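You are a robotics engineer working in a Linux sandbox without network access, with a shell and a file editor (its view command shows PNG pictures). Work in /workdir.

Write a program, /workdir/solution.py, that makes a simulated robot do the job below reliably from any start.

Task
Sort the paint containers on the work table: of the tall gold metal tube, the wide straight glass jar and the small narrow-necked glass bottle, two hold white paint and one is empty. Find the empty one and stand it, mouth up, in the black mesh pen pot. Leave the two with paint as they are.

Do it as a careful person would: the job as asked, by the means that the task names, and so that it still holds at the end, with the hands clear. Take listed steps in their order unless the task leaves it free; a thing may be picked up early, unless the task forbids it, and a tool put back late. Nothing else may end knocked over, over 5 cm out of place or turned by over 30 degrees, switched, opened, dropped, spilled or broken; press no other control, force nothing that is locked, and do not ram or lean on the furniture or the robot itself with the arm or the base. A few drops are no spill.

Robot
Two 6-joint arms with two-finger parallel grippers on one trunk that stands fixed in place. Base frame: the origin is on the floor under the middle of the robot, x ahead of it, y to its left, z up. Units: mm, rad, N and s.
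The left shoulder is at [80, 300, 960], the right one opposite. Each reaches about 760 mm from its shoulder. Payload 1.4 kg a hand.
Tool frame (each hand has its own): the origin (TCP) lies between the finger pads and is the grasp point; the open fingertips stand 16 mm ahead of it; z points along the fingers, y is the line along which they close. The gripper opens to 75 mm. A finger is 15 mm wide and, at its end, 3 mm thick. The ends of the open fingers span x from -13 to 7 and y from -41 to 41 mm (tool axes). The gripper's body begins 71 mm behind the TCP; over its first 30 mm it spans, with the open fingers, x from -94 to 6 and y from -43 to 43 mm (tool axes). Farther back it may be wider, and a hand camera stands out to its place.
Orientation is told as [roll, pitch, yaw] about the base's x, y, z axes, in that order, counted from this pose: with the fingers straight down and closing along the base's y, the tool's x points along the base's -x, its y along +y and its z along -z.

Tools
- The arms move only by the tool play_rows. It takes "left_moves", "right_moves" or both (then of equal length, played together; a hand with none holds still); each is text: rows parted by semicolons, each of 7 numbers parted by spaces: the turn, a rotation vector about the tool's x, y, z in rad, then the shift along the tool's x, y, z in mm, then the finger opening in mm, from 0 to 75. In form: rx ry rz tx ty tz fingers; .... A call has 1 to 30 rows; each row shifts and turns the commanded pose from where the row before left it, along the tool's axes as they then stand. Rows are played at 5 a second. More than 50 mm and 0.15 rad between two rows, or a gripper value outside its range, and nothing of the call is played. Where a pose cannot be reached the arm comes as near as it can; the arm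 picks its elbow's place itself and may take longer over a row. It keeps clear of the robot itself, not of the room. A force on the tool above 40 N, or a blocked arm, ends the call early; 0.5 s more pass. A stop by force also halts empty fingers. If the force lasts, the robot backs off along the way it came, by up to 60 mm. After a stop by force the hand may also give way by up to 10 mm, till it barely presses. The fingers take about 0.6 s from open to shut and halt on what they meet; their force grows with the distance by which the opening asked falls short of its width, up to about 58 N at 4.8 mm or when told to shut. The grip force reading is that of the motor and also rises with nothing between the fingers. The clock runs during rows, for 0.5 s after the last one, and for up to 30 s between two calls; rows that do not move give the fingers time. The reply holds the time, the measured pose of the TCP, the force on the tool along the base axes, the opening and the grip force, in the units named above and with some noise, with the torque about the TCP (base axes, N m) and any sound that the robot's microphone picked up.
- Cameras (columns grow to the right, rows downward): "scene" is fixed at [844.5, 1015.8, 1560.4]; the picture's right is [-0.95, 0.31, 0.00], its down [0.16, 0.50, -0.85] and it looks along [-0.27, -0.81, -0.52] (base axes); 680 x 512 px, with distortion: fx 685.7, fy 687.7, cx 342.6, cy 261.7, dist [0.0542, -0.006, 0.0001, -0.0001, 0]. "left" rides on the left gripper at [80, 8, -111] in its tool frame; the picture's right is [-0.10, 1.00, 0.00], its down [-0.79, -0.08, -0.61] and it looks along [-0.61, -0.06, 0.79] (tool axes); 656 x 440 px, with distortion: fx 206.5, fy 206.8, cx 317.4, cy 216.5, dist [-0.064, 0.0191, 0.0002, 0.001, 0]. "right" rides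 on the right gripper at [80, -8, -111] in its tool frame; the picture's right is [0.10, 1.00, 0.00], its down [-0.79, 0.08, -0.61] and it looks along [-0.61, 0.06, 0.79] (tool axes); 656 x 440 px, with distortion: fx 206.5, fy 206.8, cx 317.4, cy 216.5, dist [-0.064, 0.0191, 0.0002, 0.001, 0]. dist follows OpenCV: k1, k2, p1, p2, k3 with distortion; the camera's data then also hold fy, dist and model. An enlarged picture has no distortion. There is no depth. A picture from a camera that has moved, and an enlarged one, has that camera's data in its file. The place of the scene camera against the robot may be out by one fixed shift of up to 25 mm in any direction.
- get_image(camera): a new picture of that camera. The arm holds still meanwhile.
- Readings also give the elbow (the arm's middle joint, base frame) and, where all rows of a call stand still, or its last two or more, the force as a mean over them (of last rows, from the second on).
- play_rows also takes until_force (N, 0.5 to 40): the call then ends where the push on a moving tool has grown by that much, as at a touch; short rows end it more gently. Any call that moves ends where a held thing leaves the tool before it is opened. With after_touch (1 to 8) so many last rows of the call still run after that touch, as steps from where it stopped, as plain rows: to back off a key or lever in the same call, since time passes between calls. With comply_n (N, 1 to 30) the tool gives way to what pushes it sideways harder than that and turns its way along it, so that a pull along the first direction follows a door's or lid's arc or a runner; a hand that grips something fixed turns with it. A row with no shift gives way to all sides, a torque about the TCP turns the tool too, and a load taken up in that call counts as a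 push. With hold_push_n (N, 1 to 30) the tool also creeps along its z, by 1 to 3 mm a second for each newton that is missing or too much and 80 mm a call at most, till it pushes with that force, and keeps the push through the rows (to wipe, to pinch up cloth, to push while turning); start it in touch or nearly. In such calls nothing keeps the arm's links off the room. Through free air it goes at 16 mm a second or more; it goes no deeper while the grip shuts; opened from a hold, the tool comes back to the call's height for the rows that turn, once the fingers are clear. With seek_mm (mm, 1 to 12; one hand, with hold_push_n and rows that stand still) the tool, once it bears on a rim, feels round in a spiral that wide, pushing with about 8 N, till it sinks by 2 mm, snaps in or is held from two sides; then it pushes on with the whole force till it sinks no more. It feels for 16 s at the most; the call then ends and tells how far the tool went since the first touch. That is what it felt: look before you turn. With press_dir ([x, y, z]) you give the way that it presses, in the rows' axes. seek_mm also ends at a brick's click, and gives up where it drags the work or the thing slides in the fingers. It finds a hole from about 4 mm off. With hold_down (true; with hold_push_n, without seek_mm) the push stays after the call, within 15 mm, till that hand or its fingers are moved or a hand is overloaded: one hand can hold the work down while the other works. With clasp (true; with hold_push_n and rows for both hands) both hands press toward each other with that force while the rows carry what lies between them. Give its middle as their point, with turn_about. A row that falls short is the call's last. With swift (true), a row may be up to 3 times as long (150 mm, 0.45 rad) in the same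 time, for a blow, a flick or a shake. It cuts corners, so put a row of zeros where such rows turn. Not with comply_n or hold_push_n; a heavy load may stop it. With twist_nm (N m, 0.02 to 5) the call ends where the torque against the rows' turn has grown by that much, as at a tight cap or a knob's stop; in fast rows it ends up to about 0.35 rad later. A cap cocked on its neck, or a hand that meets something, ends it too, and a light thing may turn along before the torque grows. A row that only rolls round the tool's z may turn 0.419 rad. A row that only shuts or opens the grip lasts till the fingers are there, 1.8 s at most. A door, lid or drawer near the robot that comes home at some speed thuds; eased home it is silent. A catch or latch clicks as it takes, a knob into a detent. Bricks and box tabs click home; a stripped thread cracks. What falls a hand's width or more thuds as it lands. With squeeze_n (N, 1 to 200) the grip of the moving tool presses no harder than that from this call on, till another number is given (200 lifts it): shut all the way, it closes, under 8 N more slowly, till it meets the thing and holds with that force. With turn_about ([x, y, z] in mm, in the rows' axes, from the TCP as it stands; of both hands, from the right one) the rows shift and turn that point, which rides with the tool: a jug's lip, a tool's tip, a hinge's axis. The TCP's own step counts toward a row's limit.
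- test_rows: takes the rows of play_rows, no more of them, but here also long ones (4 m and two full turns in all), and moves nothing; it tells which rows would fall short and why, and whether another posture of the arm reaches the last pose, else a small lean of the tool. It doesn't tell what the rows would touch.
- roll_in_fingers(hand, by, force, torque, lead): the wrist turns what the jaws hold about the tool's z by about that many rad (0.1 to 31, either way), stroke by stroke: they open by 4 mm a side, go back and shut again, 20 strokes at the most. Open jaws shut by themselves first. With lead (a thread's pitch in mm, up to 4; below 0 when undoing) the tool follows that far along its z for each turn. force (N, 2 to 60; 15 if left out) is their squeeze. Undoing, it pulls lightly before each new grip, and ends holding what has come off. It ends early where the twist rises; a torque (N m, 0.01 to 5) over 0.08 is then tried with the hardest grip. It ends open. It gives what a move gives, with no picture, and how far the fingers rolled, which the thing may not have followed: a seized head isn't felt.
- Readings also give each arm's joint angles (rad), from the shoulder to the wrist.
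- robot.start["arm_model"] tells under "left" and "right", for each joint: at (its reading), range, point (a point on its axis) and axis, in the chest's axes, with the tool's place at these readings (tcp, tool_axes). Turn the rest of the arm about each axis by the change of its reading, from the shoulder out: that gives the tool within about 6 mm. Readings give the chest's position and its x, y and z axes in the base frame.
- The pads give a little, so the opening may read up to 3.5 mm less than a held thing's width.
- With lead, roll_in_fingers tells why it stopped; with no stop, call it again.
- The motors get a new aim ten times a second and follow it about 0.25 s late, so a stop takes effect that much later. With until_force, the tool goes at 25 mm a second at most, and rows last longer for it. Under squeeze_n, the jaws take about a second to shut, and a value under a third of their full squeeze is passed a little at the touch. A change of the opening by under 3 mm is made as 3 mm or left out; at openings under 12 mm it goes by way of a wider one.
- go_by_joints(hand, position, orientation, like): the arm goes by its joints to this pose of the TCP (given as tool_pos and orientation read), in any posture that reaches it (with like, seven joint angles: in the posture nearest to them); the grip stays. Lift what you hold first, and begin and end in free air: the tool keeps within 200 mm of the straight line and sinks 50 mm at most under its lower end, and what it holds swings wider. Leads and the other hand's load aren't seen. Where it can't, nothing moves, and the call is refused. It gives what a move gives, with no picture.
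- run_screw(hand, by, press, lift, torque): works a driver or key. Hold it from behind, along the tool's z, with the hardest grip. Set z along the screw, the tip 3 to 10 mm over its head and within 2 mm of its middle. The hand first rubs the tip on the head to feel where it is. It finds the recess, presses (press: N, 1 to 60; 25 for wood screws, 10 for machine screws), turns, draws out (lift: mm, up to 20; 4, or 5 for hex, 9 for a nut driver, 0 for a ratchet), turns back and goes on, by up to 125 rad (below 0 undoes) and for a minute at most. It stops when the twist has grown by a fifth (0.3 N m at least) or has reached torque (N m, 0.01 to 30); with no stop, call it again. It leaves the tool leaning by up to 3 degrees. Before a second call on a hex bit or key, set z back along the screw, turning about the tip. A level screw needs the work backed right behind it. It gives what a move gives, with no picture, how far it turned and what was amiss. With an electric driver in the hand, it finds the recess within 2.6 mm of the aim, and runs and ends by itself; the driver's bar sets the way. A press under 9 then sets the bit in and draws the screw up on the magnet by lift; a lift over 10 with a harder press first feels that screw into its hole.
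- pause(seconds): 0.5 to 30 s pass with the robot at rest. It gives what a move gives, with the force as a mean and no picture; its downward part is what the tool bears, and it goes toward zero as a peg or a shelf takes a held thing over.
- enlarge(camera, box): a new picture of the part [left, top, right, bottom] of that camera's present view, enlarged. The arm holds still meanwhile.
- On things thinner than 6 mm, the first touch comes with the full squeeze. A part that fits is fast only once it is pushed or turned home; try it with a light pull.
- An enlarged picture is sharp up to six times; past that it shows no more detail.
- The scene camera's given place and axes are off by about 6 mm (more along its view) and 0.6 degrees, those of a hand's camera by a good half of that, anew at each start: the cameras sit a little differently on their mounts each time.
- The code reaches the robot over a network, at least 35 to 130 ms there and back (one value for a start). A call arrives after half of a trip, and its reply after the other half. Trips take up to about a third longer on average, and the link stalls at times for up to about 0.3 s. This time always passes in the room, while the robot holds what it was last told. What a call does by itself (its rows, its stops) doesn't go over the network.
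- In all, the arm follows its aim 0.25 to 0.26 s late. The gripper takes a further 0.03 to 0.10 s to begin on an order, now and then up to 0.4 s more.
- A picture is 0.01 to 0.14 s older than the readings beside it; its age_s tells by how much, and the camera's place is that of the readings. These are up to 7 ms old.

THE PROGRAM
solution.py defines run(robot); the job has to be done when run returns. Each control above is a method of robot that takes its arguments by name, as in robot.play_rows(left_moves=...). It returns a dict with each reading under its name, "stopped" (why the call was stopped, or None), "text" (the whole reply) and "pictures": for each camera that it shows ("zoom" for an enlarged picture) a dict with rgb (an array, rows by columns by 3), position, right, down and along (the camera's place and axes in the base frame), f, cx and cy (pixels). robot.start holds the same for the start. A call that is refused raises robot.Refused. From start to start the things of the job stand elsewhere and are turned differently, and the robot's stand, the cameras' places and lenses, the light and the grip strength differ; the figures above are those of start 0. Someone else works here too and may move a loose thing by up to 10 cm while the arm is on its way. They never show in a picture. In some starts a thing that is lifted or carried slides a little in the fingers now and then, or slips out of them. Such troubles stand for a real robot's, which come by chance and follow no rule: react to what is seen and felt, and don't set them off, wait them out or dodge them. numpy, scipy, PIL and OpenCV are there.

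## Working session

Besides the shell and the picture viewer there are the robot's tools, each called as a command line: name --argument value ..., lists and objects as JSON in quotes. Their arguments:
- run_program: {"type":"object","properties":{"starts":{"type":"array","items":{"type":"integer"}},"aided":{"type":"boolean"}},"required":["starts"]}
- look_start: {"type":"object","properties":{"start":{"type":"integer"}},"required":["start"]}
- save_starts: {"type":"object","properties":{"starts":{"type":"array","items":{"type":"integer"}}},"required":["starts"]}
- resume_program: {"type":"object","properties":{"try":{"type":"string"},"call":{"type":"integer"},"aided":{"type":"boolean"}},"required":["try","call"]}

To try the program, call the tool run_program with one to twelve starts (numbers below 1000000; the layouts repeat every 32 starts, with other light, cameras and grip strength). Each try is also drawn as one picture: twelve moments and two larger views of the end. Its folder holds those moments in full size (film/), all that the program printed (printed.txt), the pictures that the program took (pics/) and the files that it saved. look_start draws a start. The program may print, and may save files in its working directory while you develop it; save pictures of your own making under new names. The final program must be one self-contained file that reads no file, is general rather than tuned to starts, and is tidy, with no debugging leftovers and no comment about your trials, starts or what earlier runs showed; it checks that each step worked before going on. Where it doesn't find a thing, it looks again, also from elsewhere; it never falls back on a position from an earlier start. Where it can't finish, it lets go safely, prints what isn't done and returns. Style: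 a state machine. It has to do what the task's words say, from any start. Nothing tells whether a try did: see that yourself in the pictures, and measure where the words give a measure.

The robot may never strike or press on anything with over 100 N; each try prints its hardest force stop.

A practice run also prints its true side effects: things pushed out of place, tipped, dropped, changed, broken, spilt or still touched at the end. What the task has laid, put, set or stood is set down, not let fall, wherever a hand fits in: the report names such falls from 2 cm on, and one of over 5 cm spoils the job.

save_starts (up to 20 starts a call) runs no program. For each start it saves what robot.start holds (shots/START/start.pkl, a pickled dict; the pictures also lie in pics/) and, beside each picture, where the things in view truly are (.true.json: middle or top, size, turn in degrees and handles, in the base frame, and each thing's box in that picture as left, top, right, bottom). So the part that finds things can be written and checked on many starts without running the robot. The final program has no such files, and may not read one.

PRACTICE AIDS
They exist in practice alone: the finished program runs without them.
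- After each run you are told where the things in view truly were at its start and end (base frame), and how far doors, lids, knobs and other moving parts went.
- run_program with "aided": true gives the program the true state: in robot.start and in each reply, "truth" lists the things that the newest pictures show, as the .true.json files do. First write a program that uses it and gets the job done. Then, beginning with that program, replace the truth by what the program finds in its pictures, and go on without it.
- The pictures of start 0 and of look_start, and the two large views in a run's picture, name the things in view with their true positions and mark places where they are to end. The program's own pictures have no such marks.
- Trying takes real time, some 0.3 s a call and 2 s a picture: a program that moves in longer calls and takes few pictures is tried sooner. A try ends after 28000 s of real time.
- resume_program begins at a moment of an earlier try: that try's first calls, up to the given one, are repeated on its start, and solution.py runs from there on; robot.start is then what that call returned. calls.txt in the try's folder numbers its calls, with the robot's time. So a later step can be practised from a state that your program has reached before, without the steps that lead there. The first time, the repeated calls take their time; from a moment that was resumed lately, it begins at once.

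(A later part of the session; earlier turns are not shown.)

```bash
cd /workdir && cat src/c_plan.py src/e_vision.py
```

```text
# ---------------------------------------------------------------- planning

GRIP_HEIGHTS = (132.0, 146.0, 170.0)
GRIP_DEPTH = 8.0
PALM_ROOM = 24.0
STANDOFF = 85.0
RIM = HEIGHT["pot"] - POT_FLOOR
HOVER_HEIGHT = RIM + 24
SWINGS = np.arange(-60, 61, 10) * DEG
LEANS = np.array([(0, 0), (4, 1), (7, 3), (10, 5)]) * DEG


def merit(room, clear):
    """How good the tightest spot of a move is; below zero it can't be done safely."""
    room, clear = np.min(room), np.min(clear)
    if room < 3 or clear < 6:
        return min(room - 3, 0) + min(clear - 6, 0)
    return 80 * (1 - np.exp(-room / 18)) + 90 * (1 - np.exp(-clear / 20))


def grip_at(pitch, height):
    """The tube in the tool frame, held from the side by fingers that slant toward its foot."""
    axis = np.array([-np.cos(pitch), 0.0, -np.sin(pitch)])
    return Stance(-GRIP_DEPTH * UP - height * axis, axis)


def tool_for(grip, stance, heading):
    """The tool pose, coming from the heading, at which a tube so gripped has this stance."""
    rot = frame(stance.axis, heading) @ frame(grip.axis, UP).T
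    return Pose(stance.foot - rot @ grip.foot, rot)


def backed(pose, distance):
    return pose.shifted(-distance * pose.rot[:, 2])


@dataclass
class Placing:
    """How the hand stands over the pot. A lean, foot away from the robot, lends it reach."""
    heading: np.ndarray
    lean: float
    seated_lean: float

    def stance(self, pot, height):
        """The tube with its foot at a height over the pot's floor."""
        lean = np.interp(height, (0, RIM), (self.seated_lean, self.lean))
        axis = np.cos(lean) * UP - np.sin(lean) * self.heading
        inside = max(RIM - height, 0) / 2
        return Stance(pot.at(POT_FLOOR + height + inside) - inside * axis, axis)

    def tool(self, grip, pot, height):
        return tool_for(grip, self.stance(pot, height), self.heading)


def plan_placing(hand, grip, around):
    """The best way to put a tube so gripped into the pot, and its merit."""
    pot, options = around.things["pot"], []
    for swing, (lean, seated_lean) in product(SWINGS, LEANS):
        placing = Placing(outward(hand, pot.foot, swing), lean, seated_lean)
        poses = [placing.tool(grip, pot, height) for height in (HOVER_HEIGHT, 45, 0)]
        poses.append(backed(poses[-1], STANDOFF))
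        value = merit(*around.without("tube").margins(hand, poses))
        options.append((value, value - 8 * abs(swing) - 80 * lean, placing))
    value, _, placing = max(options, key=lambda option: (option[0] > 0, option[1]))
    return value, placing


def plan_approach(hand, grip, around):
    """The best heading from which to take the standing tube with this grip, and its merit."""
    tube, options = around.things["tube"], []
    for swing in SWINGS:
        heading = outward(hand, tube.foot, swing)
        pose = tool_for(grip, tube, heading)
        poses = [backed(pose, STANDOFF), backed(pose, STANDOFF / 2), pose, pose.shifted(50 * UP)]
        value = merit(*around.without("tube").margins(hand, poses))
        options.append((value, value - 8 * abs(swing), heading))
    value, _, heading = max(options, key=lambda option: (option[0] > 0, option[1]))
    return value, heading


def plan_route(hand, start, goal, around, held=None):
    """The best of several ways from start to goal, level or over the top, and its merit."""
    ways = [[start, goal]]
    for rise, pull in product((0, 35, 70, 120, 170), (0, 50, 110)):
        cruise = max(start.pos[2], goal.pos[2]) + rise
        for end_pull in {0, pull / 2}:
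            vias = []
            for share, back in ((0, end_pull), (0.5, pull), (1, end_pull)):
                via = start.toward(goal, share)
                vias.append(via.shifted((cruise - via.pos[2]) * UP - back * outward(hand, via.pos)))
            ways.append([start, *vias, goal])
    options = []
    for way in ways:
        poses = sweep(way, 25, 0.15)
        room, clear = around.margins(hand, [start] + poses, held)
        # A tight spot at the start is no reason to stay there, as long as it gets no tighter.
        room[(room >= room[0] - 1) & (room < 4)] = 4
        clear[(clear >= clear[0] - 1) & (clear < 7)] = 7
        value = merit(room, clear)
        options.append((value, value - 0.35 * len(poses), way))
    value, _, way = max(options, key=lambda option: (option[0] > 0, option[1]))
    return value, way


@dataclass
class Plan:
    hand: str
    grip: Stance
    heading: np.ndarray
    placing: Placing

    @property
    def watcher(self):
        return other_hand(self.hand)


def plan_job(around):
    """Choose the hand and the grip that serve best at the tube, at the pot and between them."""
    tube, pot, options = around.things["tube"], around.things["pot"], []
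    for hand, pitch, height in product(HANDS, np.arange(0, 36, 5) * DEG, GRIP_HEIGHTS):
        if (HEIGHT["tube"] - height) * np.sin(pitch) > PALM_ROOM:
            continue
        grip = grip_at(pitch, height)
        at_tube, heading = plan_approach(hand, grip, around)
        if at_tube <= 0:
            continue
        at_pot, placing = plan_placing(hand, grip, around)
        if at_pot > 0:
            value = (min(at_tube, at_pot) + 0.2 * (at_tube + at_pot)
                     + 25 * pitch - 80 * placing.lean - 0.6 * height)
            options.append((value, Plan(hand, grip, heading, placing)))
    best = None
    for value, plan in sorted(options, key=lambda option: -option[0])[:5]:
        between, _ = plan_route(plan.hand, tool_for(plan.grip, tube, plan.heading).shifted(30 * UP),
                                plan.placing.tool(plan.grip, pot, HOVER_HEIGHT),
                                around.without("tube"), plan.grip)
        if between > 0 and (best is None or value + 0.5 * between > best[0]):
            best = (value + 0.5 * between, plan)


def watching(hand, target, swing, elevation, distance):
    """The tool pose whose camera sees the target from there, clear of its own fingers."""
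    heading = outward(hand, target, swing)
    rot = pointing(heading, elevation + 12 * DEG)
    eye = target - distance * (np.cos(elevation) * heading - np.sin(elevation) * UP)
    return Pose(eye - rot @ CAMERA_IN_TOOL, rot)


def sight_gap(eye, target, around):
    """By how much the line of sight misses what stands round, short of the target itself."""
    line = target + np.multiply.outer(np.arange(50, min(norm(eye - target), 900), 20),
                                      unit(eye - target))
    return around.gap(line).min()


def plan_watch(hand, target, around, scene_eye, other_eyes):
    """Poses, the best first, from which a hand sees the target at an angle to other eyes."""
    options = []
    for swing, elevation, distance in product(np.arange(-60, 61, 15) * DEG,
                                              np.array([22, 33, 44, 55]) * DEG, (300, 370, 440, 520)):
        pose = watching(hand, target, swing, elevation, distance)
        room, clear = around.margins(hand, [pose])
        if room[0] < 12 or clear[0] < 35:
            continue
        eye = pose.pos + pose.rot @ CAMERA_IN_TOOL
        sight = sight_gap(eye, target, around.without("pot", "tube"))
        scene_sight = sight_gap(scene_eye, target, Surroundings({}, balls_at(hand, [pose])))
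        parallax = min(norm(np.cross(unit(eye - target), unit(other - target))) for other in other_eyes)
        value = (min(clear[0], 80) + 1.5 * min(sight, 50) + min(scene_sight, 60)
                 + 120 * min(parallax, 0.65) - 0.06 * distance - 8 * abs(swing))
        options.append((value, pose))
    return [pose for _, pose in sorted(options, key=lambda option: -option[0])]


def lookout(hand, ahead, aside, inward):
    """A pose high over the near edge of the table, from which the hand's camera overlooks it."""
    side = 1 if hand == "left" else -1
    return Pose(np.array([ahead, side * aside, 1090.0]),
                pointing(turn(-side * inward * UP)[:, 0], 65 * DEG))

# ---------------------------------------------------------------- seeing

# Each thing's tell-tale colour, and the parts that have it as (radius, from height, to height,
# 1 for a solid or -1 for a hole). Of the glass containers it is the paint that shows.
LOOKS = {"tube": ("gold", [(23.7, 0, 210, 1), (22, 209, 210, -1)]),
         "pot": ("grey", [(41, 93, 98, 1), (36.8, 93, 98, -1), (41, 0, 9, 1)]),
         "jar": ("white", [(40, 10, 78, 1)]),
         "bottle": ("white", [(33, 9, 41, 1)])}
EDGE_BIAS = {"gold": 0.7, "grey": 0.9, "white": 2.5}
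WORK_AREA = np.array([[420.0, 870.0], [-340.0, 470.0]])


def ramp(value, low, high):
    return np.clip((value - low) / (high - low), 0, 1)


def grid(xs, ys, zs):
    return np.stack(np.meshgrid(xs, ys, zs, indexing="ij"), axis=-1).reshape(-1, 3).astype(float)


class Lens:
    """Where a camera stands and how it maps the room to its picture."""

    def __init__(self, picture):
        axes = np.column_stack([picture[key] for key in ("right", "down", "along")])
        self.given = Pose(np.array(picture["position"], float), axes)
        self.eye, self.axes = self.given.pos, self.given.rot
        self.focal = np.array([picture["f"], picture.get("fy", picture["f"])])
        self.centre = np.array([picture["cx"], picture["cy"]])
        self.distortion = picture.get("dist", np.zeros(5))
        self.size = np.array(picture["rgb"].shape[1::-1])

    def place(self, pose):
        self.eye, self.axes = pose.pos, pose.rot
        return self

    def project(self, points):
        """The pixels of points, and whether they lie in the picture."""
        seen = (points - self.eye) @ self.axes
        depth = np.maximum(seen[..., 2], 1.0)
        x, y = seen[..., 0] / depth, seen[..., 1] / depth
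        k1, k2, p1, p2, _ = self.distortion
        if k1:
            square = np.minimum(x * x + y * y, 6.0)
            radial = 1 + square * (k1 + k2 * square)
            x, y = (x * radial + 2 * p1 * x * y + p2 * (square + 2 * x * x),
                    y * radial + 2 * p2 * x * y + p1 * (square + 2 * y * y))
        u, v = x * self.focal[0] + self.centre[0], y * self.focal[1] + self.centre[1]
        inside = (u >= 1) & (v >= 1) & (u <= self.size[0] - 2) & (v <= self.size[1] - 2)
        return np.stack([u, v], axis=-1), inside

    def box_round(self, points):
        """The part of the picture that holds these points, if there is one."""
        pixels, inside = self.project(points)
        low, high = np.maximum(pixels.min(axis=0), 0), np.minimum(pixels.max(axis=0), self.size)
        if not inside.any() or min(high - low) < 12:
            return None
        return [int(value) for value in (*low, *high)]


class View(Lens):
    """One picture, as colour maps that are measured against the table's brown."""

    def __init__(self, camera, picture, table, arm_balls):
        super().__init__(picture)
        self.camera, self.arm_balls = camera, arm_balls
        red, green, blue = cv2.split(np.log(
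            cv2.GaussianBlur(picture["rgb"].astype(np.float32), (0, 0), 0.9) + 8))
        tones = np.dstack([(red + green + blue) / 3, red - green, green - blue])
        self.table = self.table_tone(tones) if table is None else table
        light, red, yellow = cv2.split(tones - self.table.astype(np.float32))
        self.maps = {
            "gold": ramp(yellow, 0.1, 0.45) * ramp(red, -0.24, -0.14) * ramp(red, 0.5, 0.35),
            "grey": ramp(red, -0.02, -0.14) * ramp(yellow, 0.2, 0.08) * ramp(light, 1.0, 0.6),
            "white": (ramp(light, 0.35, 0.8) * ramp(abs(red + 0.16), 0.13, 0.08)
                      * ramp(abs(yellow + 0.04), 0.16, 0.1))}

    def table_tone(self, tones):
        pixels, inside = self.project(grid(range(500, 900, 8), range(-200, 300, 8), [TABLE]))
        found = tones[tuple(pixels[inside].astype(int).T[::-1])]
        brown = (found[:, 0] < 4.4) & (found[:, 1] > 0.07) & (found[:, 1] < 0.35) & (found[:, 2] < 0.25)
        return np.median(found[brown], axis=0) if brown.sum() > 50 else np.array([3.8, 0.18, 0.09])

    def hides(self, points):
        """Whether an arm is in front of each point."""
        middles, radii = self.arm_balls[:, :3] - self.eye, self.arm_balls[:, 3] + 4
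        apart = norm(middles) > radii + 20
        middles, rays = middles[apart], unit(points - self.eye)
        nearest = np.clip(rays @ middles.T, 0, norm(points - self.eye)[:, None])
        return (norm(nearest[..., None] * rays[:, None] - middles) < radii[apart]).any(axis=1)

    def sample(self, colour, points):
        """A colour map at a table of points, and whether each is in the picture."""
        pixels, inside = self.project(points)
        pixels = np.clip(pixels, -5, 5000).astype(np.float32)
        return cv2.remap(self.maps[colour], pixels, None, cv2.INTER_LINEAR), inside


def outline(name, stance, eye, spacing):
    """Points along a thing's outline as seen from the eye, and the directions out of it."""
    axes = frame(stance.axis, eye - stance.foot)
    away, _, above = axes.T @ (eye - stance.foot)
    all_points, all_normals = [], []
    for radius, low, high, solid in LOOKS[name][1]:
        if solid < 0 and above < high + 0.1 * away:
            continue
        graze = np.arccos(min(radius / away, 1))
        count = int(2 * np.pi * radius / spacing)
        angles = (np.arange(count) + 0.5) * 2 * np.pi / count - np.pi
        parts = []
        for height, cap_shows in ((high, above > high), (low, above < low)):
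            arc = angles[((abs(angles) < graze) != cap_shows) == (solid > 0)]
            parts += [(a, height, -np.sin(a), np.cos(a), 0) for a in arc]
        for height in np.arange(low + spacing, high - spacing / 2, spacing):
            parts += [(-graze, height, 0, 0, 1), (graze, height, 0, 0, 1)]
        parts = np.array(parts).reshape(-1, 5)
        local = np.column_stack([radius * np.cos(parts[:, 0]), radius * np.sin(parts[:, 0]), parts[:, 1]])
        points = stance.foot + local @ axes.T
        normals = unit(np.cross(points - eye, parts[:, 2:] @ axes.T))
        outward_sign = np.sign(dot(normals, points - stance.at((low + high) / 2)))
        all_points.append(points)
        all_normals.append(normals * (solid * outward_sign)[:, None])
    return np.vstack(all_points), np.vstack(all_normals)


def scan(view, name, stance, offsets):
    """How well a thing's outline matches the picture at each of these offsets from a stance."""
    colour = LOOKS[name][0]
    points, normals = outline(name, stance, view.eye, 16)
    inset, outset = (2.5, 5.0) if name == "pot" else (7.0, 7.0)
    inner, seen = view.sample(colour, offsets[:, None] + (points - inset * normals))
    outer, also_seen = view.sample(colour, offsets[:, None] + (points + outset * normals))
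    return ((inner * (1.25 - outer) - 0.25 * outer) * (seen & also_seen)).mean(axis=1)


def find_edges(view, colour, points, normals, reach):
    """How far out from each point its colour ends, how clearly, and whether it is in view."""
    pixel = np.median(norm(points - view.eye)) / view.focal[0]
    step = max(0.6 * pixel, reach / 20)
    width, count = max(2, round(max(2 * pixel, 1.8) / step)), int(np.ceil(reach / step))
    along = np.arange(-count - width - 1, count + width + 2) * step
    lines = points[:, None] + along[None, :, None] * normals[:, None]
    beside = 1.2 * unit(np.cross(points - view.eye, normals))[:, None]
    samples = [view.sample(colour, lines + side * beside) for side in (0, -1, 1)]
    profile, inside = np.mean([values for values, _ in samples], axis=0), samples[0][1]
    kernel = np.r_[np.ones(width), 0, -np.ones(width)] / width
    windows = np.lib.stride_tricks.sliding_window_view
    drop = (windows(profile, len(kernel), axis=1) @ kernel) * windows(inside, len(kernel), axis=1).all(-1)
    along = along[width:-width]
    best = 1 + np.argmax((drop * (1 - 0.35 * (along / along[-1]) ** 2))[:, 1:-1], axis=1)
    before, peak, after = (drop[np.arange(len(points)), best + i] for i in (-1, 0, 1))
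    fine = np.clip(0.5 * (before - after) / np.minimum(before - 2 * peak + after, -1e-3), -1, 1)
    return along[best] + fine * step, peak, inside[:, inside.shape[1] // 2]


@dataclass
class Sighting:
    """A thing's stance as one picture has it. The gauge (6 x 6) turns a deviation from it into
    independent errors in standard deviations; the quality is the share of the outline found."""
    stance: Stance
    gauge: np.ndarray
    quality: float


def deviation(name, stance, other):
    """The shift of the middle and the turn of the axis that take the other stance to this one."""
    half = HEIGHT[name] / 2
    return np.r_[stance.at(half) - other.at(half), np.cross(other.axis, stance.axis)]


def edge_biases(stance, eye, points, normals):
    """Ways in which light and blur may shift whole stretches of an outline, one a column."""
    across = unit(np.cross(stance.axis, eye - stance.foot))
    sideways, endways = normals @ across, normals @ unit(np.cross(eye - stance.foot, across))
    height = (points - stance.foot) @ stance.axis
    share = (height - height.min()) / np.ptp(height)
    columns = [np.ones(len(points))]
    for sign in (-1, 1):
        side = np.maximum(sign * sideways, 0)
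        columns += [side * share, side * (1 - share), 1.5 * np.maximum(sign * endways, 0)]
    return np.column_stack(columns)


def gauge_of(weight, half):
    """The root of a weight. What an outline tells only faintly, such as distance, counts less still."""
    scale = np.r_[np.ones(3), np.full(3, half)]
    strength, modes = np.linalg.eigh(weight / np.outer(scale, scale))
    strength = np.maximum(strength, 0)
    return (modes * strength / np.sqrt(strength + 0.25)).T * scale


def fit(view, name, guess):
    """Lay a thing's outline on the edges of its colour, beginning at a guess."""
    colour, half, stance = LOOKS[name][0], HEIGHT[name] / 2, guess
    pixel = norm(guess.at(half) - view.eye) / view.focal[0]
    noise = (0.4 + 0.3 * pixel) * (2 if colour == "white" else 1)
    bias = EDGE_BIAS[colour] + 0.3 * pixel
    prior = np.diag(1 / np.r_[np.full(3, 30.0), np.full(3, 5 * DEG), np.full(7, bias)] ** 2)
    for reach in np.maximum((12, 9, 6, 4, 3, 3), 4 * noise):
        points, normals = outline(name, stance, view.eye, 5)
        offsets, clarity, inside = find_edges(view, colour, points, normals, reach)
        slopes = np.hstack([normals, np.cross(points - stance.at(half), normals),
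                            edge_biases(stance, view.eye, points, normals)])
        inside &= ~view.hides(points + offsets[:, None] * normals)
        trust, change = inside * ramp(clarity, 0.15, 0.45), np.zeros(13)
        drift = np.r_[deviation(name, stance, guess), np.zeros(7)]
        for scale in np.maximum(np.array([1.5, 0.9, 0.6, 0.45]) * reach, 3 * noise):
            agree = trust * np.maximum(1 - ((offsets - slopes @ change) / scale) ** 2, 0) ** 2
            weighted = slopes.T * agree / (2 * max(noise, scale / 4)) ** 2
            weight = weighted @ slopes
            change = np.linalg.solve(weight + prior, weighted @ offsets - prior @ drift)
        axis = turn(change[3:6]) @ stance.axis
        stance = Stance(stance.at(half) + change[:3] - half * axis, axis)
    weight = weight[:6, :6] - weight[:6, 6:] @ np.linalg.solve((weight + prior)[6:, 6:], weight[6:, :6])
    return Sighting(stance, gauge_of(weight, half), agree.sum() / max(inside.sum(), 0.5 * len(points)))


def best_places(view, scored, count):
    """Of (score, stance) pairs, the best few stances that lie apart in the picture."""
    places = []
    for score, stance in sorted(scored, key=lambda pair: -pair[0]):
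        apart = all(norm(square_to(stance.foot - old.foot, unit(old.foot - view.eye))) > 14
                    for old in places)
        if score > 0.06 and apart and len(places) < count:
            places.append(stance)
    return places


def look_near(view, name, guess, spread):
    """Sightings of a thing within some mm of where it should be."""
    ray = unit(guess.at(HEIGHT[name] / 2) - view.eye)
    steps = 4 * np.arange(-(spread // 4), spread // 4 + 1)
    offsets = grid(steps, steps, (-spread / 2, 0, spread / 2)) @ frame(ray, guess.axis).T
    scores = scan(view, name, guess, offsets)
    places = best_places(view, [(scores[i], guess.shifted(offsets[i])) for i in np.argsort(-scores)[:40]], 2)
    if places and name == "tube":
        # The near and the far rim of its mouth are easily taken for each other.
        places += [guess] + [places[0].shifted(slide * guess.axis) for slide in (-14, 14)]
    return [fit(view, name, place) for place in places]


def look_all_over(view, name, area):
    """Look for a thing that stands anywhere in an area, given as ranges of x and y."""
    steps, scored = np.arange(-42, 43, 6), []
    offsets = grid(steps, steps, (-18, 0, 18))
    for foot in grid(*(np.arange(low + 45, high, 90) for low, high in area), [TABLE]):
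        if view.project(foot + np.vstack([offsets[::37], offsets[::37] + HEIGHT[name] * UP]))[1].any():
            scores = scan(view, name, Stance(foot), offsets)
            scored.append((scores.max(), Stance(foot + offsets[scores.argmax()])))
    return [fit(view, name, place) for place in best_places(view, scored, 4)]
```

```bash
cd /workdir && cat src/f_belief.py src/g_rig.py src/z_dev.py trace.py rec.py
```

```text
# ---------------------------------------------------------------- keeping track

CAMERAS = ("scene", *HANDS)
SLOT = {name: slice(6 * i, 6 * i + 6) for i, name in enumerate((*CAMERAS, *RADIUS))}
NO_ERROR = Pose(np.zeros(3), np.eye(3))
FAINTEST = {"tube": 0.25, "pot": 0.22, "jar": 0.35, "bottle": 0.35}
CONVINCING = 0.33
GATE = 36.0


def evidence(name, qualities):
    return sum(quality - FAINTEST[name] for quality in qualities.values())


def doubt_of(shift, tilt):
    """The covariance of a shift and a turn that have these standard deviations."""
    return np.diag(np.r_[np.broadcast_to(shift, 3), np.broadcast_to(tilt, 3)] ** 2)


def lever(arm):
    """How a shift and a turn about a pivot show at a point this far from it."""
    return np.block([[np.eye(3), np.cross(np.eye(3), arm).T], [np.zeros((3, 3)), np.eye(3)]])


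SCENE_DOUBT = doubt_of(14.0, 0.5 * DEG)
HAND_DOUBT = doubt_of(8.0, 2.6 * DEG)
ON_TABLE = doubt_of((35.0, 35.0, 0.8), 0.4 * DEG)


class Belief:
    """A Kalman filter on where the things are and how far the scene camera and the hands
    lie from where they are said to be. A held tube is kept in the frame of its hand."""

    def __init__(self, given):
        self.given = dict(given)
        self.error = dict.fromkeys(CAMERAS, NO_ERROR)
        self.things, self.holder, self.grip = {}, None, None
        self.doubt = block_diag(SCENE_DOUBT, HAND_DOUBT, HAND_DOUBT, *[ON_TABLE] * len(RADIUS))

    def pose(self, part):
        return self.given[part] @ self.error[part]

    def pivot(self, part):
        return backed(self.pose(part), 100).pos

    def corrected(self, camera, given):
        """The true pose of what rides with a camera's carrier and is said to be at a pose."""
        return self.pose(camera) @ self.given[camera].inverse() @ given

    def put(self, name, stance, doubt):
        """Start afresh on a thing."""
        self.things[name] = stance
        self.doubt[SLOT[name], :] = self.doubt[:, SLOT[name]] = 0
        self.loosen(name, doubt)

    def loosen(self, name, doubt):
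        self.doubt[SLOT[name], SLOT[name]] += doubt

    def take_hold(self, hand):
        self.holder, self.grip = hand, self.things["tube"].moved(self.pose(hand).inverse())
        self.put("tube", self.things["tube"], doubt_of(8.0, 3 * DEG))

    def let_go(self, stance, doubt):
        self.holder = self.grip = None
        self.put("tube", stance, doubt)

    def hand_moved(self, hand, given):
        """The farther a hand goes, the less its old error tells about the new one."""
        before, self.given[hand] = self.given[hand], given
        keep = np.exp(-0.006 - norm(given.pos - before.pos) / 1500
                      - norm(turn_between(before.rot, given.rot)) / 3)
        self.error[hand] = NO_ERROR.toward(self.error[hand], keep)
        self.doubt[SLOT[hand], :] *= keep
        self.doubt[:, SLOT[hand]] *= keep
        self.loosen(hand, (1 - keep ** 2) * HAND_DOUBT)
        if hand == self.holder:
            self.things["tube"] = self.grip.moved(self.pose(hand))
            self.loosen("tube", doubt_of((1.5, 1.5, 12.0), 0.8 * DEG))

    def slopes(self, name, height, camera=None):
        """How all errors show at a height on a thing, in the room or as a camera sees it."""
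        stance, slopes = self.things[name], np.zeros((6, len(self.doubt)))
        slopes[:, SLOT[name]] = lever((height - HEIGHT[name] / 2) * stance.axis)
        if name == "tube" and self.holder:
            slopes[:, SLOT[self.holder]] += lever(stance.at(height) - self.pivot(self.holder))
        if camera:
            slopes[:, SLOT[camera]] -= lever(stance.at(height) - self.pivot(camera))
        return slopes

    def widest(self, slopes):
        """The standard deviation of these combinations of errors, in its worst direction."""
        return np.sqrt(np.linalg.eigvalsh(slopes @ self.doubt @ slopes.T)[-1])

    def amend(self, change):
        for name, stance in self.things.items():
            shift, tip = change[SLOT[name]].reshape(2, 3)
            axis, half = turn(tip) @ stance.axis, HEIGHT[name] / 2
            self.things[name] = Stance(stance.at(half) + shift - half * axis, axis)
        if self.holder:
            self.grip = self.things["tube"].moved(self.pose(self.holder).inverse())
        for part in CAMERAS:
            shift, tip = change[SLOT[part]].reshape(2, 3)
            pose, pivot = self.pose(part), self.pivot(part)
            pose = Pose(pivot + shift + turn(tip) @ (pose.pos - pivot), turn(tip) @ pose.rot)
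            self.error[part] = self.given[part].inverse() @ pose
        if self.holder:
            self.things["tube"] = self.grip.moved(self.pose(self.holder))

    def sight(self, name, view):
        """The best sighting of a thing near its place, as gauged slopes, gauged miss and quality."""
        view.place(self.corrected(view.camera, view.given))
        guess, slopes = self.things[name], self.slopes(name, HEIGHT[name] / 2, view.camera)
        if not view.project(guess.at(np.linspace(0, HEIGHT[name], 5)))[1].any():
            return None
        options = []
        for seen in look_near(view, name, guess, min(2.5 * self.widest(slopes[:3]) + 8, 60)):
            rows, miss = seen.gauge @ slopes, seen.gauge @ deviation(name, seen.stance, guess)
            surprise = miss @ np.linalg.solve(np.eye(6) + rows @ self.doubt @ rows.T, miss)
            NOTE(name, view, seen, miss, surprise)  # DEV
            if seen.quality > FAINTEST[name] and surprise < GATE:
                options.append((seen.quality - 0.006 * surprise, (rows, miss, seen.quality)))
        return max(options, key=lambda option: option[0])[1] if options else None

    def absorb(self, views):
        """Take in what the views show near the known places. Gives the quality by thing and camera."""
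        seen = {name: {} for name in RADIUS}
        found = [(name, view.camera, *sighting) for name in self.things for view in views
                 if (sighting := self.sight(name, view))]
        if not found:
            return seen
        names, cameras, rows, miss, qualities = zip(*found)
        rows, miss = np.vstack(rows), np.hstack(miss)
        trust, known = np.ones(len(miss)), np.linalg.inv(self.doubt)
        for _ in range(6):
            self.doubt = np.linalg.inv(known + rows.T * trust @ rows)
            change = self.doubt @ rows.T @ (trust * miss)
            left_over = (miss - rows @ change) ** 2
            trust = 1 / (1 + (left_over / 7) ** 2)
        self.amend(change)
        NOTE2({(n, c): 1 / (1 + (x / 12) ** 2) for n, c, x in zip(names, cameras, left_over.reshape(-1, 6).sum(axis=1))})  # DEV
        for name, camera, quality, misfit in zip(names, cameras, qualities, left_over.reshape(-1, 6)):
            if misfit.sum() < GATE:
                seen[name][camera] = quality
        return seen

    def age(self):
        """Loosen all a little, lest the same small bias be taken in time and again."""
        self.loosen("scene", doubt_of(0.7, 0.03 * DEG))
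        for hand in HANDS:
            self.loosen(hand, doubt_of(1.0, 0.3 * DEG))
        for name in self.things:
            self.loosen(name, doubt_of((1.5, 1.5, 0.3), 0.1 * DEG))

    def other_places(self, name, views):
        """Where else these views suggest that a thing may stand, the likeliest first."""
        known = self.things.get(name)
        area = WORK_AREA if known is None else known.foot[:2, None] + np.array([-135, 135])
        found = [seen for view in views
                 for seen in look_all_over(view.place(self.corrected(view.camera, view.given)), name, area)]
        places = []
        for seen in sorted(found, key=lambda seen: -seen.quality):
            foot = level(seen.stance.at(40)) + TABLE * UP
            if seen.quality > FAINTEST[name] + 0.08 and all(norm(foot - old) > 35 for old in places):
                places.append(foot)
        return places[:3]

    def mixes_up_glass(self):
        feet = [self.things[name].foot for name in ("jar", "bottle") if name in self.things]
        return len(feet) == 2 and norm(feet[0] - feet[1]) < 55

    def updated(self, views):
        """The belief after these views, and the quality of each sighting by thing and camera.
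        A thing that some view misses is tried at other places, for it may have been moved."""
        def outcome(before):
            after = deepcopy(before)
            seen = after.absorb(views)
            return after, seen, sum(evidence(*item) for item in seen.items())

        self.age()
        before = self
        after, seen, score = outcome(before)
        for name in RADIUS:
            if name == "tube" and self.holder:
                continue
            to_beat = score + 0.2
            for foot in after.other_places(name, [view for view in views if view.camera not in seen[name]]):
                moved = deepcopy(before)
                moved.put(name, Stance(foot), ON_TABLE)
                trial, trial_seen, trial_score = outcome(moved)
                if (trial_score > to_beat and evidence(name, trial_seen[name]) > CONVINCING
                        and not trial.mixes_up_glass()):
                    NOTE3(name, foot, trial_seen[name], seen[name])  # DEV
                    moved.put(name, Stance(level(trial.things[name].foot) + TABLE * UP), ON_TABLE)
                    before, after, seen = moved, trial, trial_seen
                    score = to_beat = trial_score
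        return after, seen

# ---------------------------------------------------------------- the robot's controls

class Stopped(Exception):
    """A move ended early, or the tube left the hand."""


def box_corners(name, stance, margin):
    """The corners of a box round a thing."""
    side = np.array([-1, 1]) * (RADIUS[name] + margin)
    return stance.foot + grid(side, side, (-margin, HEIGHT[name] + margin)) @ frame(stance.axis, (1, 0, 0)).T


class Rig:
    """The robot's controls and cameras, in terms of true poses as the belief has them."""

    def __init__(self, robot):
        self.robot = robot
        self.readings = dict(robot.start)
        self.command = {hand: self.read(hand) for hand in HANDS}
        self.fingers = dict.fromkeys(HANDS, OPEN)
        self.lenses = {camera: Lens(robot.start["pictures"][camera]) for camera in CAMERAS}
        self.belief = Belief({"scene": self.lenses["scene"].given, **self.command})
        self.mounts = {camera: self.belief.given[camera].inverse() @ self.lenses[camera].given
                       for camera in CAMERAS}
        self.table_tones = {}

    def read(self, hand):
        attitude = Rotation.from_euler("xyz", self.readings[hand + "_orientation"]).as_matrix()
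        return Pose(np.array(self.readings[hand + "_tool_pos"], float), attitude @ FINGERS_DOWN)

    def pose(self, hand):
        return self.belief.pose(hand)

    def opening(self, hand):
        return self.readings[hand + "_opening"]

    def play(self, hand, commands, **options):
        """Play one row for each commanded pose."""
        for first in range(0, len(commands), 30):
            rows = []
            for pose in commands[first:first + 30]:
                step = self.command[hand].inverse() @ pose
                row = [*Rotation.from_matrix(step.rot).as_rotvec(), *step.pos, self.fingers[hand]]
                rows.append(" ".join(f"{value:.5f}" for value in row))
                self.command[hand] = pose
            reply = self.robot.play_rows(**{hand + "_moves": "; ".join(rows)}, **options)
            self.readings.update(reply)
            self.belief.hand_moved(hand, self.read(hand))
            if reply["stopped"] or "out of reach" in reply["text"]:
                self.command[hand] = self.read(hand)
            if reply["stopped"]:
                raise Stopped(reply["stopped"])

    def move(self, hand, poses, step=26.0):
        """Go through poses and ease into the last, keeping the lead that the soft joints need."""
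        now, told = self.read(hand), self.command[hand]
        lead, twist = limited(told.pos - now.pos, 35), turn(limited(turn_between(now.rot, told.rot), 0.08))
        aims = [pose @ self.belief.error[hand].inverse() for pose in poses]
        commands = [told] + sweep([told] + [Pose(aim.pos + lead, twist @ aim.rot) for aim in aims],
                                  step, step / 250)
        self.play(hand, commands[1:-1] + [commands[-2].toward(commands[-1], s) for s in (0.65, 1)])

    def settle(self, hand, target, point=NO_ERROR.pos, step=12.0):
        """Go to a pose close by, then take out what friction leaves at a point of the tool."""
        aim = target @ self.belief.error[hand].inverse()
        self.move(hand, [target], step)
        for _ in range(2):
            now = self.read(hand)
            miss = aim.pos - now.pos + (aim.rot - now.rot) @ point
            if norm(level(miss)) < 2 and abs(miss[2]) < 7 and norm(turn_between(now.rot, aim.rot)) < 0.03:
                return
            self.move(hand, [now.toward(aim, 0.8) @ self.belief.error[hand]], step)

    def set_fingers(self, hand, openings):
        for opening in openings:
            self.fingers[hand] = opening
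            self.play(hand, [self.command[hand]])

    def look(self, cameras, close_on=()):
        """Take pictures of some things, or of the work area, and bring the belief up to date."""
        belief, views = self.belief, []
        points = [box_corners(name, belief.things[name], 40) for name in close_on]
        points = points or [grid(*WORK_AREA, (TABLE, TABLE + 230))]
        balls = np.vstack([balls_at(hand, [self.pose(hand)]) for hand in HANDS])
        for camera in cameras:
            box = self.lenses[camera].place(belief.pose(camera) @ self.mounts[camera]).box_round(np.vstack(points))
            if box:
                picture = self.robot.enlarge(camera=camera, box=box)["pictures"]["zoom"]
                views.append(View(camera, picture, self.table_tones.get(camera), balls))
                self.table_tones[camera] = views[-1].table
        self.belief, seen = belief.updated(views)
        LOOKED(self, views, seen)  # DEV
        return seen
def NOTE(*a): pass  # DEV
def NOTE2(*a): pass  # DEV
def NOTE3(*a): pass  # DEV
def LOOKED(*a): pass  # DEV
def ENTER(*a): pass  # DEV
def SAY(*a): pass  # DEV

import builtins,time as _t,traceback
NAMES={'metal tube vase':'tube','pen pot':'pot','small cylinder vase':'jar','bud vase':'bottle'}
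OUT=open('detail.txt','w');G={'n':0,'path':[],'rej':[],'looks':[]}
def SAY(*a): builtins.print(*a,file=OUT,flush=True)
def NOTE3(n,foot,new,old): SAY('   PLACE',n,foot.round(),{c:round(q,2) for c,q in new.items()},'was',{c:round(q,2) for c,q in old.items()})
def ENTER(job,state):
    G['path'].append(state.name[:3]);G['rec'].tag=state.name;p=job.plan
    SAY('==',state.name,'call',len(G['rec'].log)-1,'t',job.rig.readings['time'],*((p.hand,'h%.0f p%.0f lean %.0f'%(-(p.grip.foot+8*UP)@p.grip.axis,np.degrees(np.arcsin(-p.grip.axis[2])),p.placing.lean/DEG)) if p and state.name in('APPROACH','ALIGN') else ()))
def LOOKED(rig,views,seen):
    B=rig.belief;T={NAMES[n]:t for n,t in G['rec'].truth.items() if n in NAMES};line='  L%d c%d'%(len(G['looks']),len(G['rec'].log)-1)
    for n,st in B.things.items():
        c=st.at(HEIGHT[n]/2);line+=' | %s %-6s %.0f %.0f'%(n[0],''.join('%s%d'%(k[0],min(9,10*x)) for k,x in seen[n].items()),*c[:2])
        if n in T: line+=' (%.0f %.0f)'%tuple((c-T[n]['centre'])[:2])
        if n=='tube':
            line+=' z%.0f t%.0f'%(st.foot[2]-TABLE,st.tilt/DEG)
            if n in T: line+=' (%.0f t%.0f)'%(c[2]-T[n]['centre'][2],T[n]['tilt'])
    if B.holder: line+=' ov %.0f'%dot(B.grip.at(210.),B.grip.axis)
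    SAY(line)
    G['looks'].append(dict(call=len(G['rec'].log)-1,things={n:(s.foot,s.axis) for n,s in B.things.items()},views=[(v.camera,)+(lambda p:(p.pos,p.rot))(B.corrected(v.camera,v.given)) for v in views],tones=dict(rig.table_tones),balls=views[0].arm_balls if views else None,state=G['rec'].tag))
def run(robot):
    r=G['rec']=Rec(robot)
    try: Job(r).run()
    except Exception: print(traceback.format_exc()[-700:])
    finally:
        r.save();_pk.dump(G['looks'],open('looks.pkl','wb'));print(' '.join(G['path']))

import pickle as _pk
np.set_printoptions(precision=1,suppress=True,linewidth=170)
class Rec:
    def __init__(s,robot):
        s.r=robot; s.start=robot.start; s.Refused=robot.Refused; s.log=[]; s.tag=''; s.truth={}; s.note('start',{},robot.start)
    def note(s,n,k,o):
        o=dict(o); o['pictures']={c:{a:b for a,b in p.items() if a!='rgb'} for c,p in o.get('pictures',{}).items()}
        for t in o.get('truth',[]): s.truth[t['name']]=t
        s.log.append((n,k,o,s.tag))
        if o.get('stopped'): print('   STOPPED',len(s.log)-1,o['stopped'])
        for l in o.get('text','').split('\n'):
            if n=='play_rows' and not any(l.startswith(x) for x in ('time','left_','right_','chest','left joints','right joints','stopped')): print('   TEXT',len(s.log)-1,l)
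    def __getattr__(s,n):
        f=getattr(s.r,n)
        def g(**k):
            try: o=f(**k)
            except s.Refused as e:
                print('   REFUSED',n,e); s.log.append((n,k,{'pictures':{}},s.tag)); raise
            s.note(n,k,o); return o
        return g
    def save(s): _pk.dump(s.log,open('log.pkl','wb'))
```

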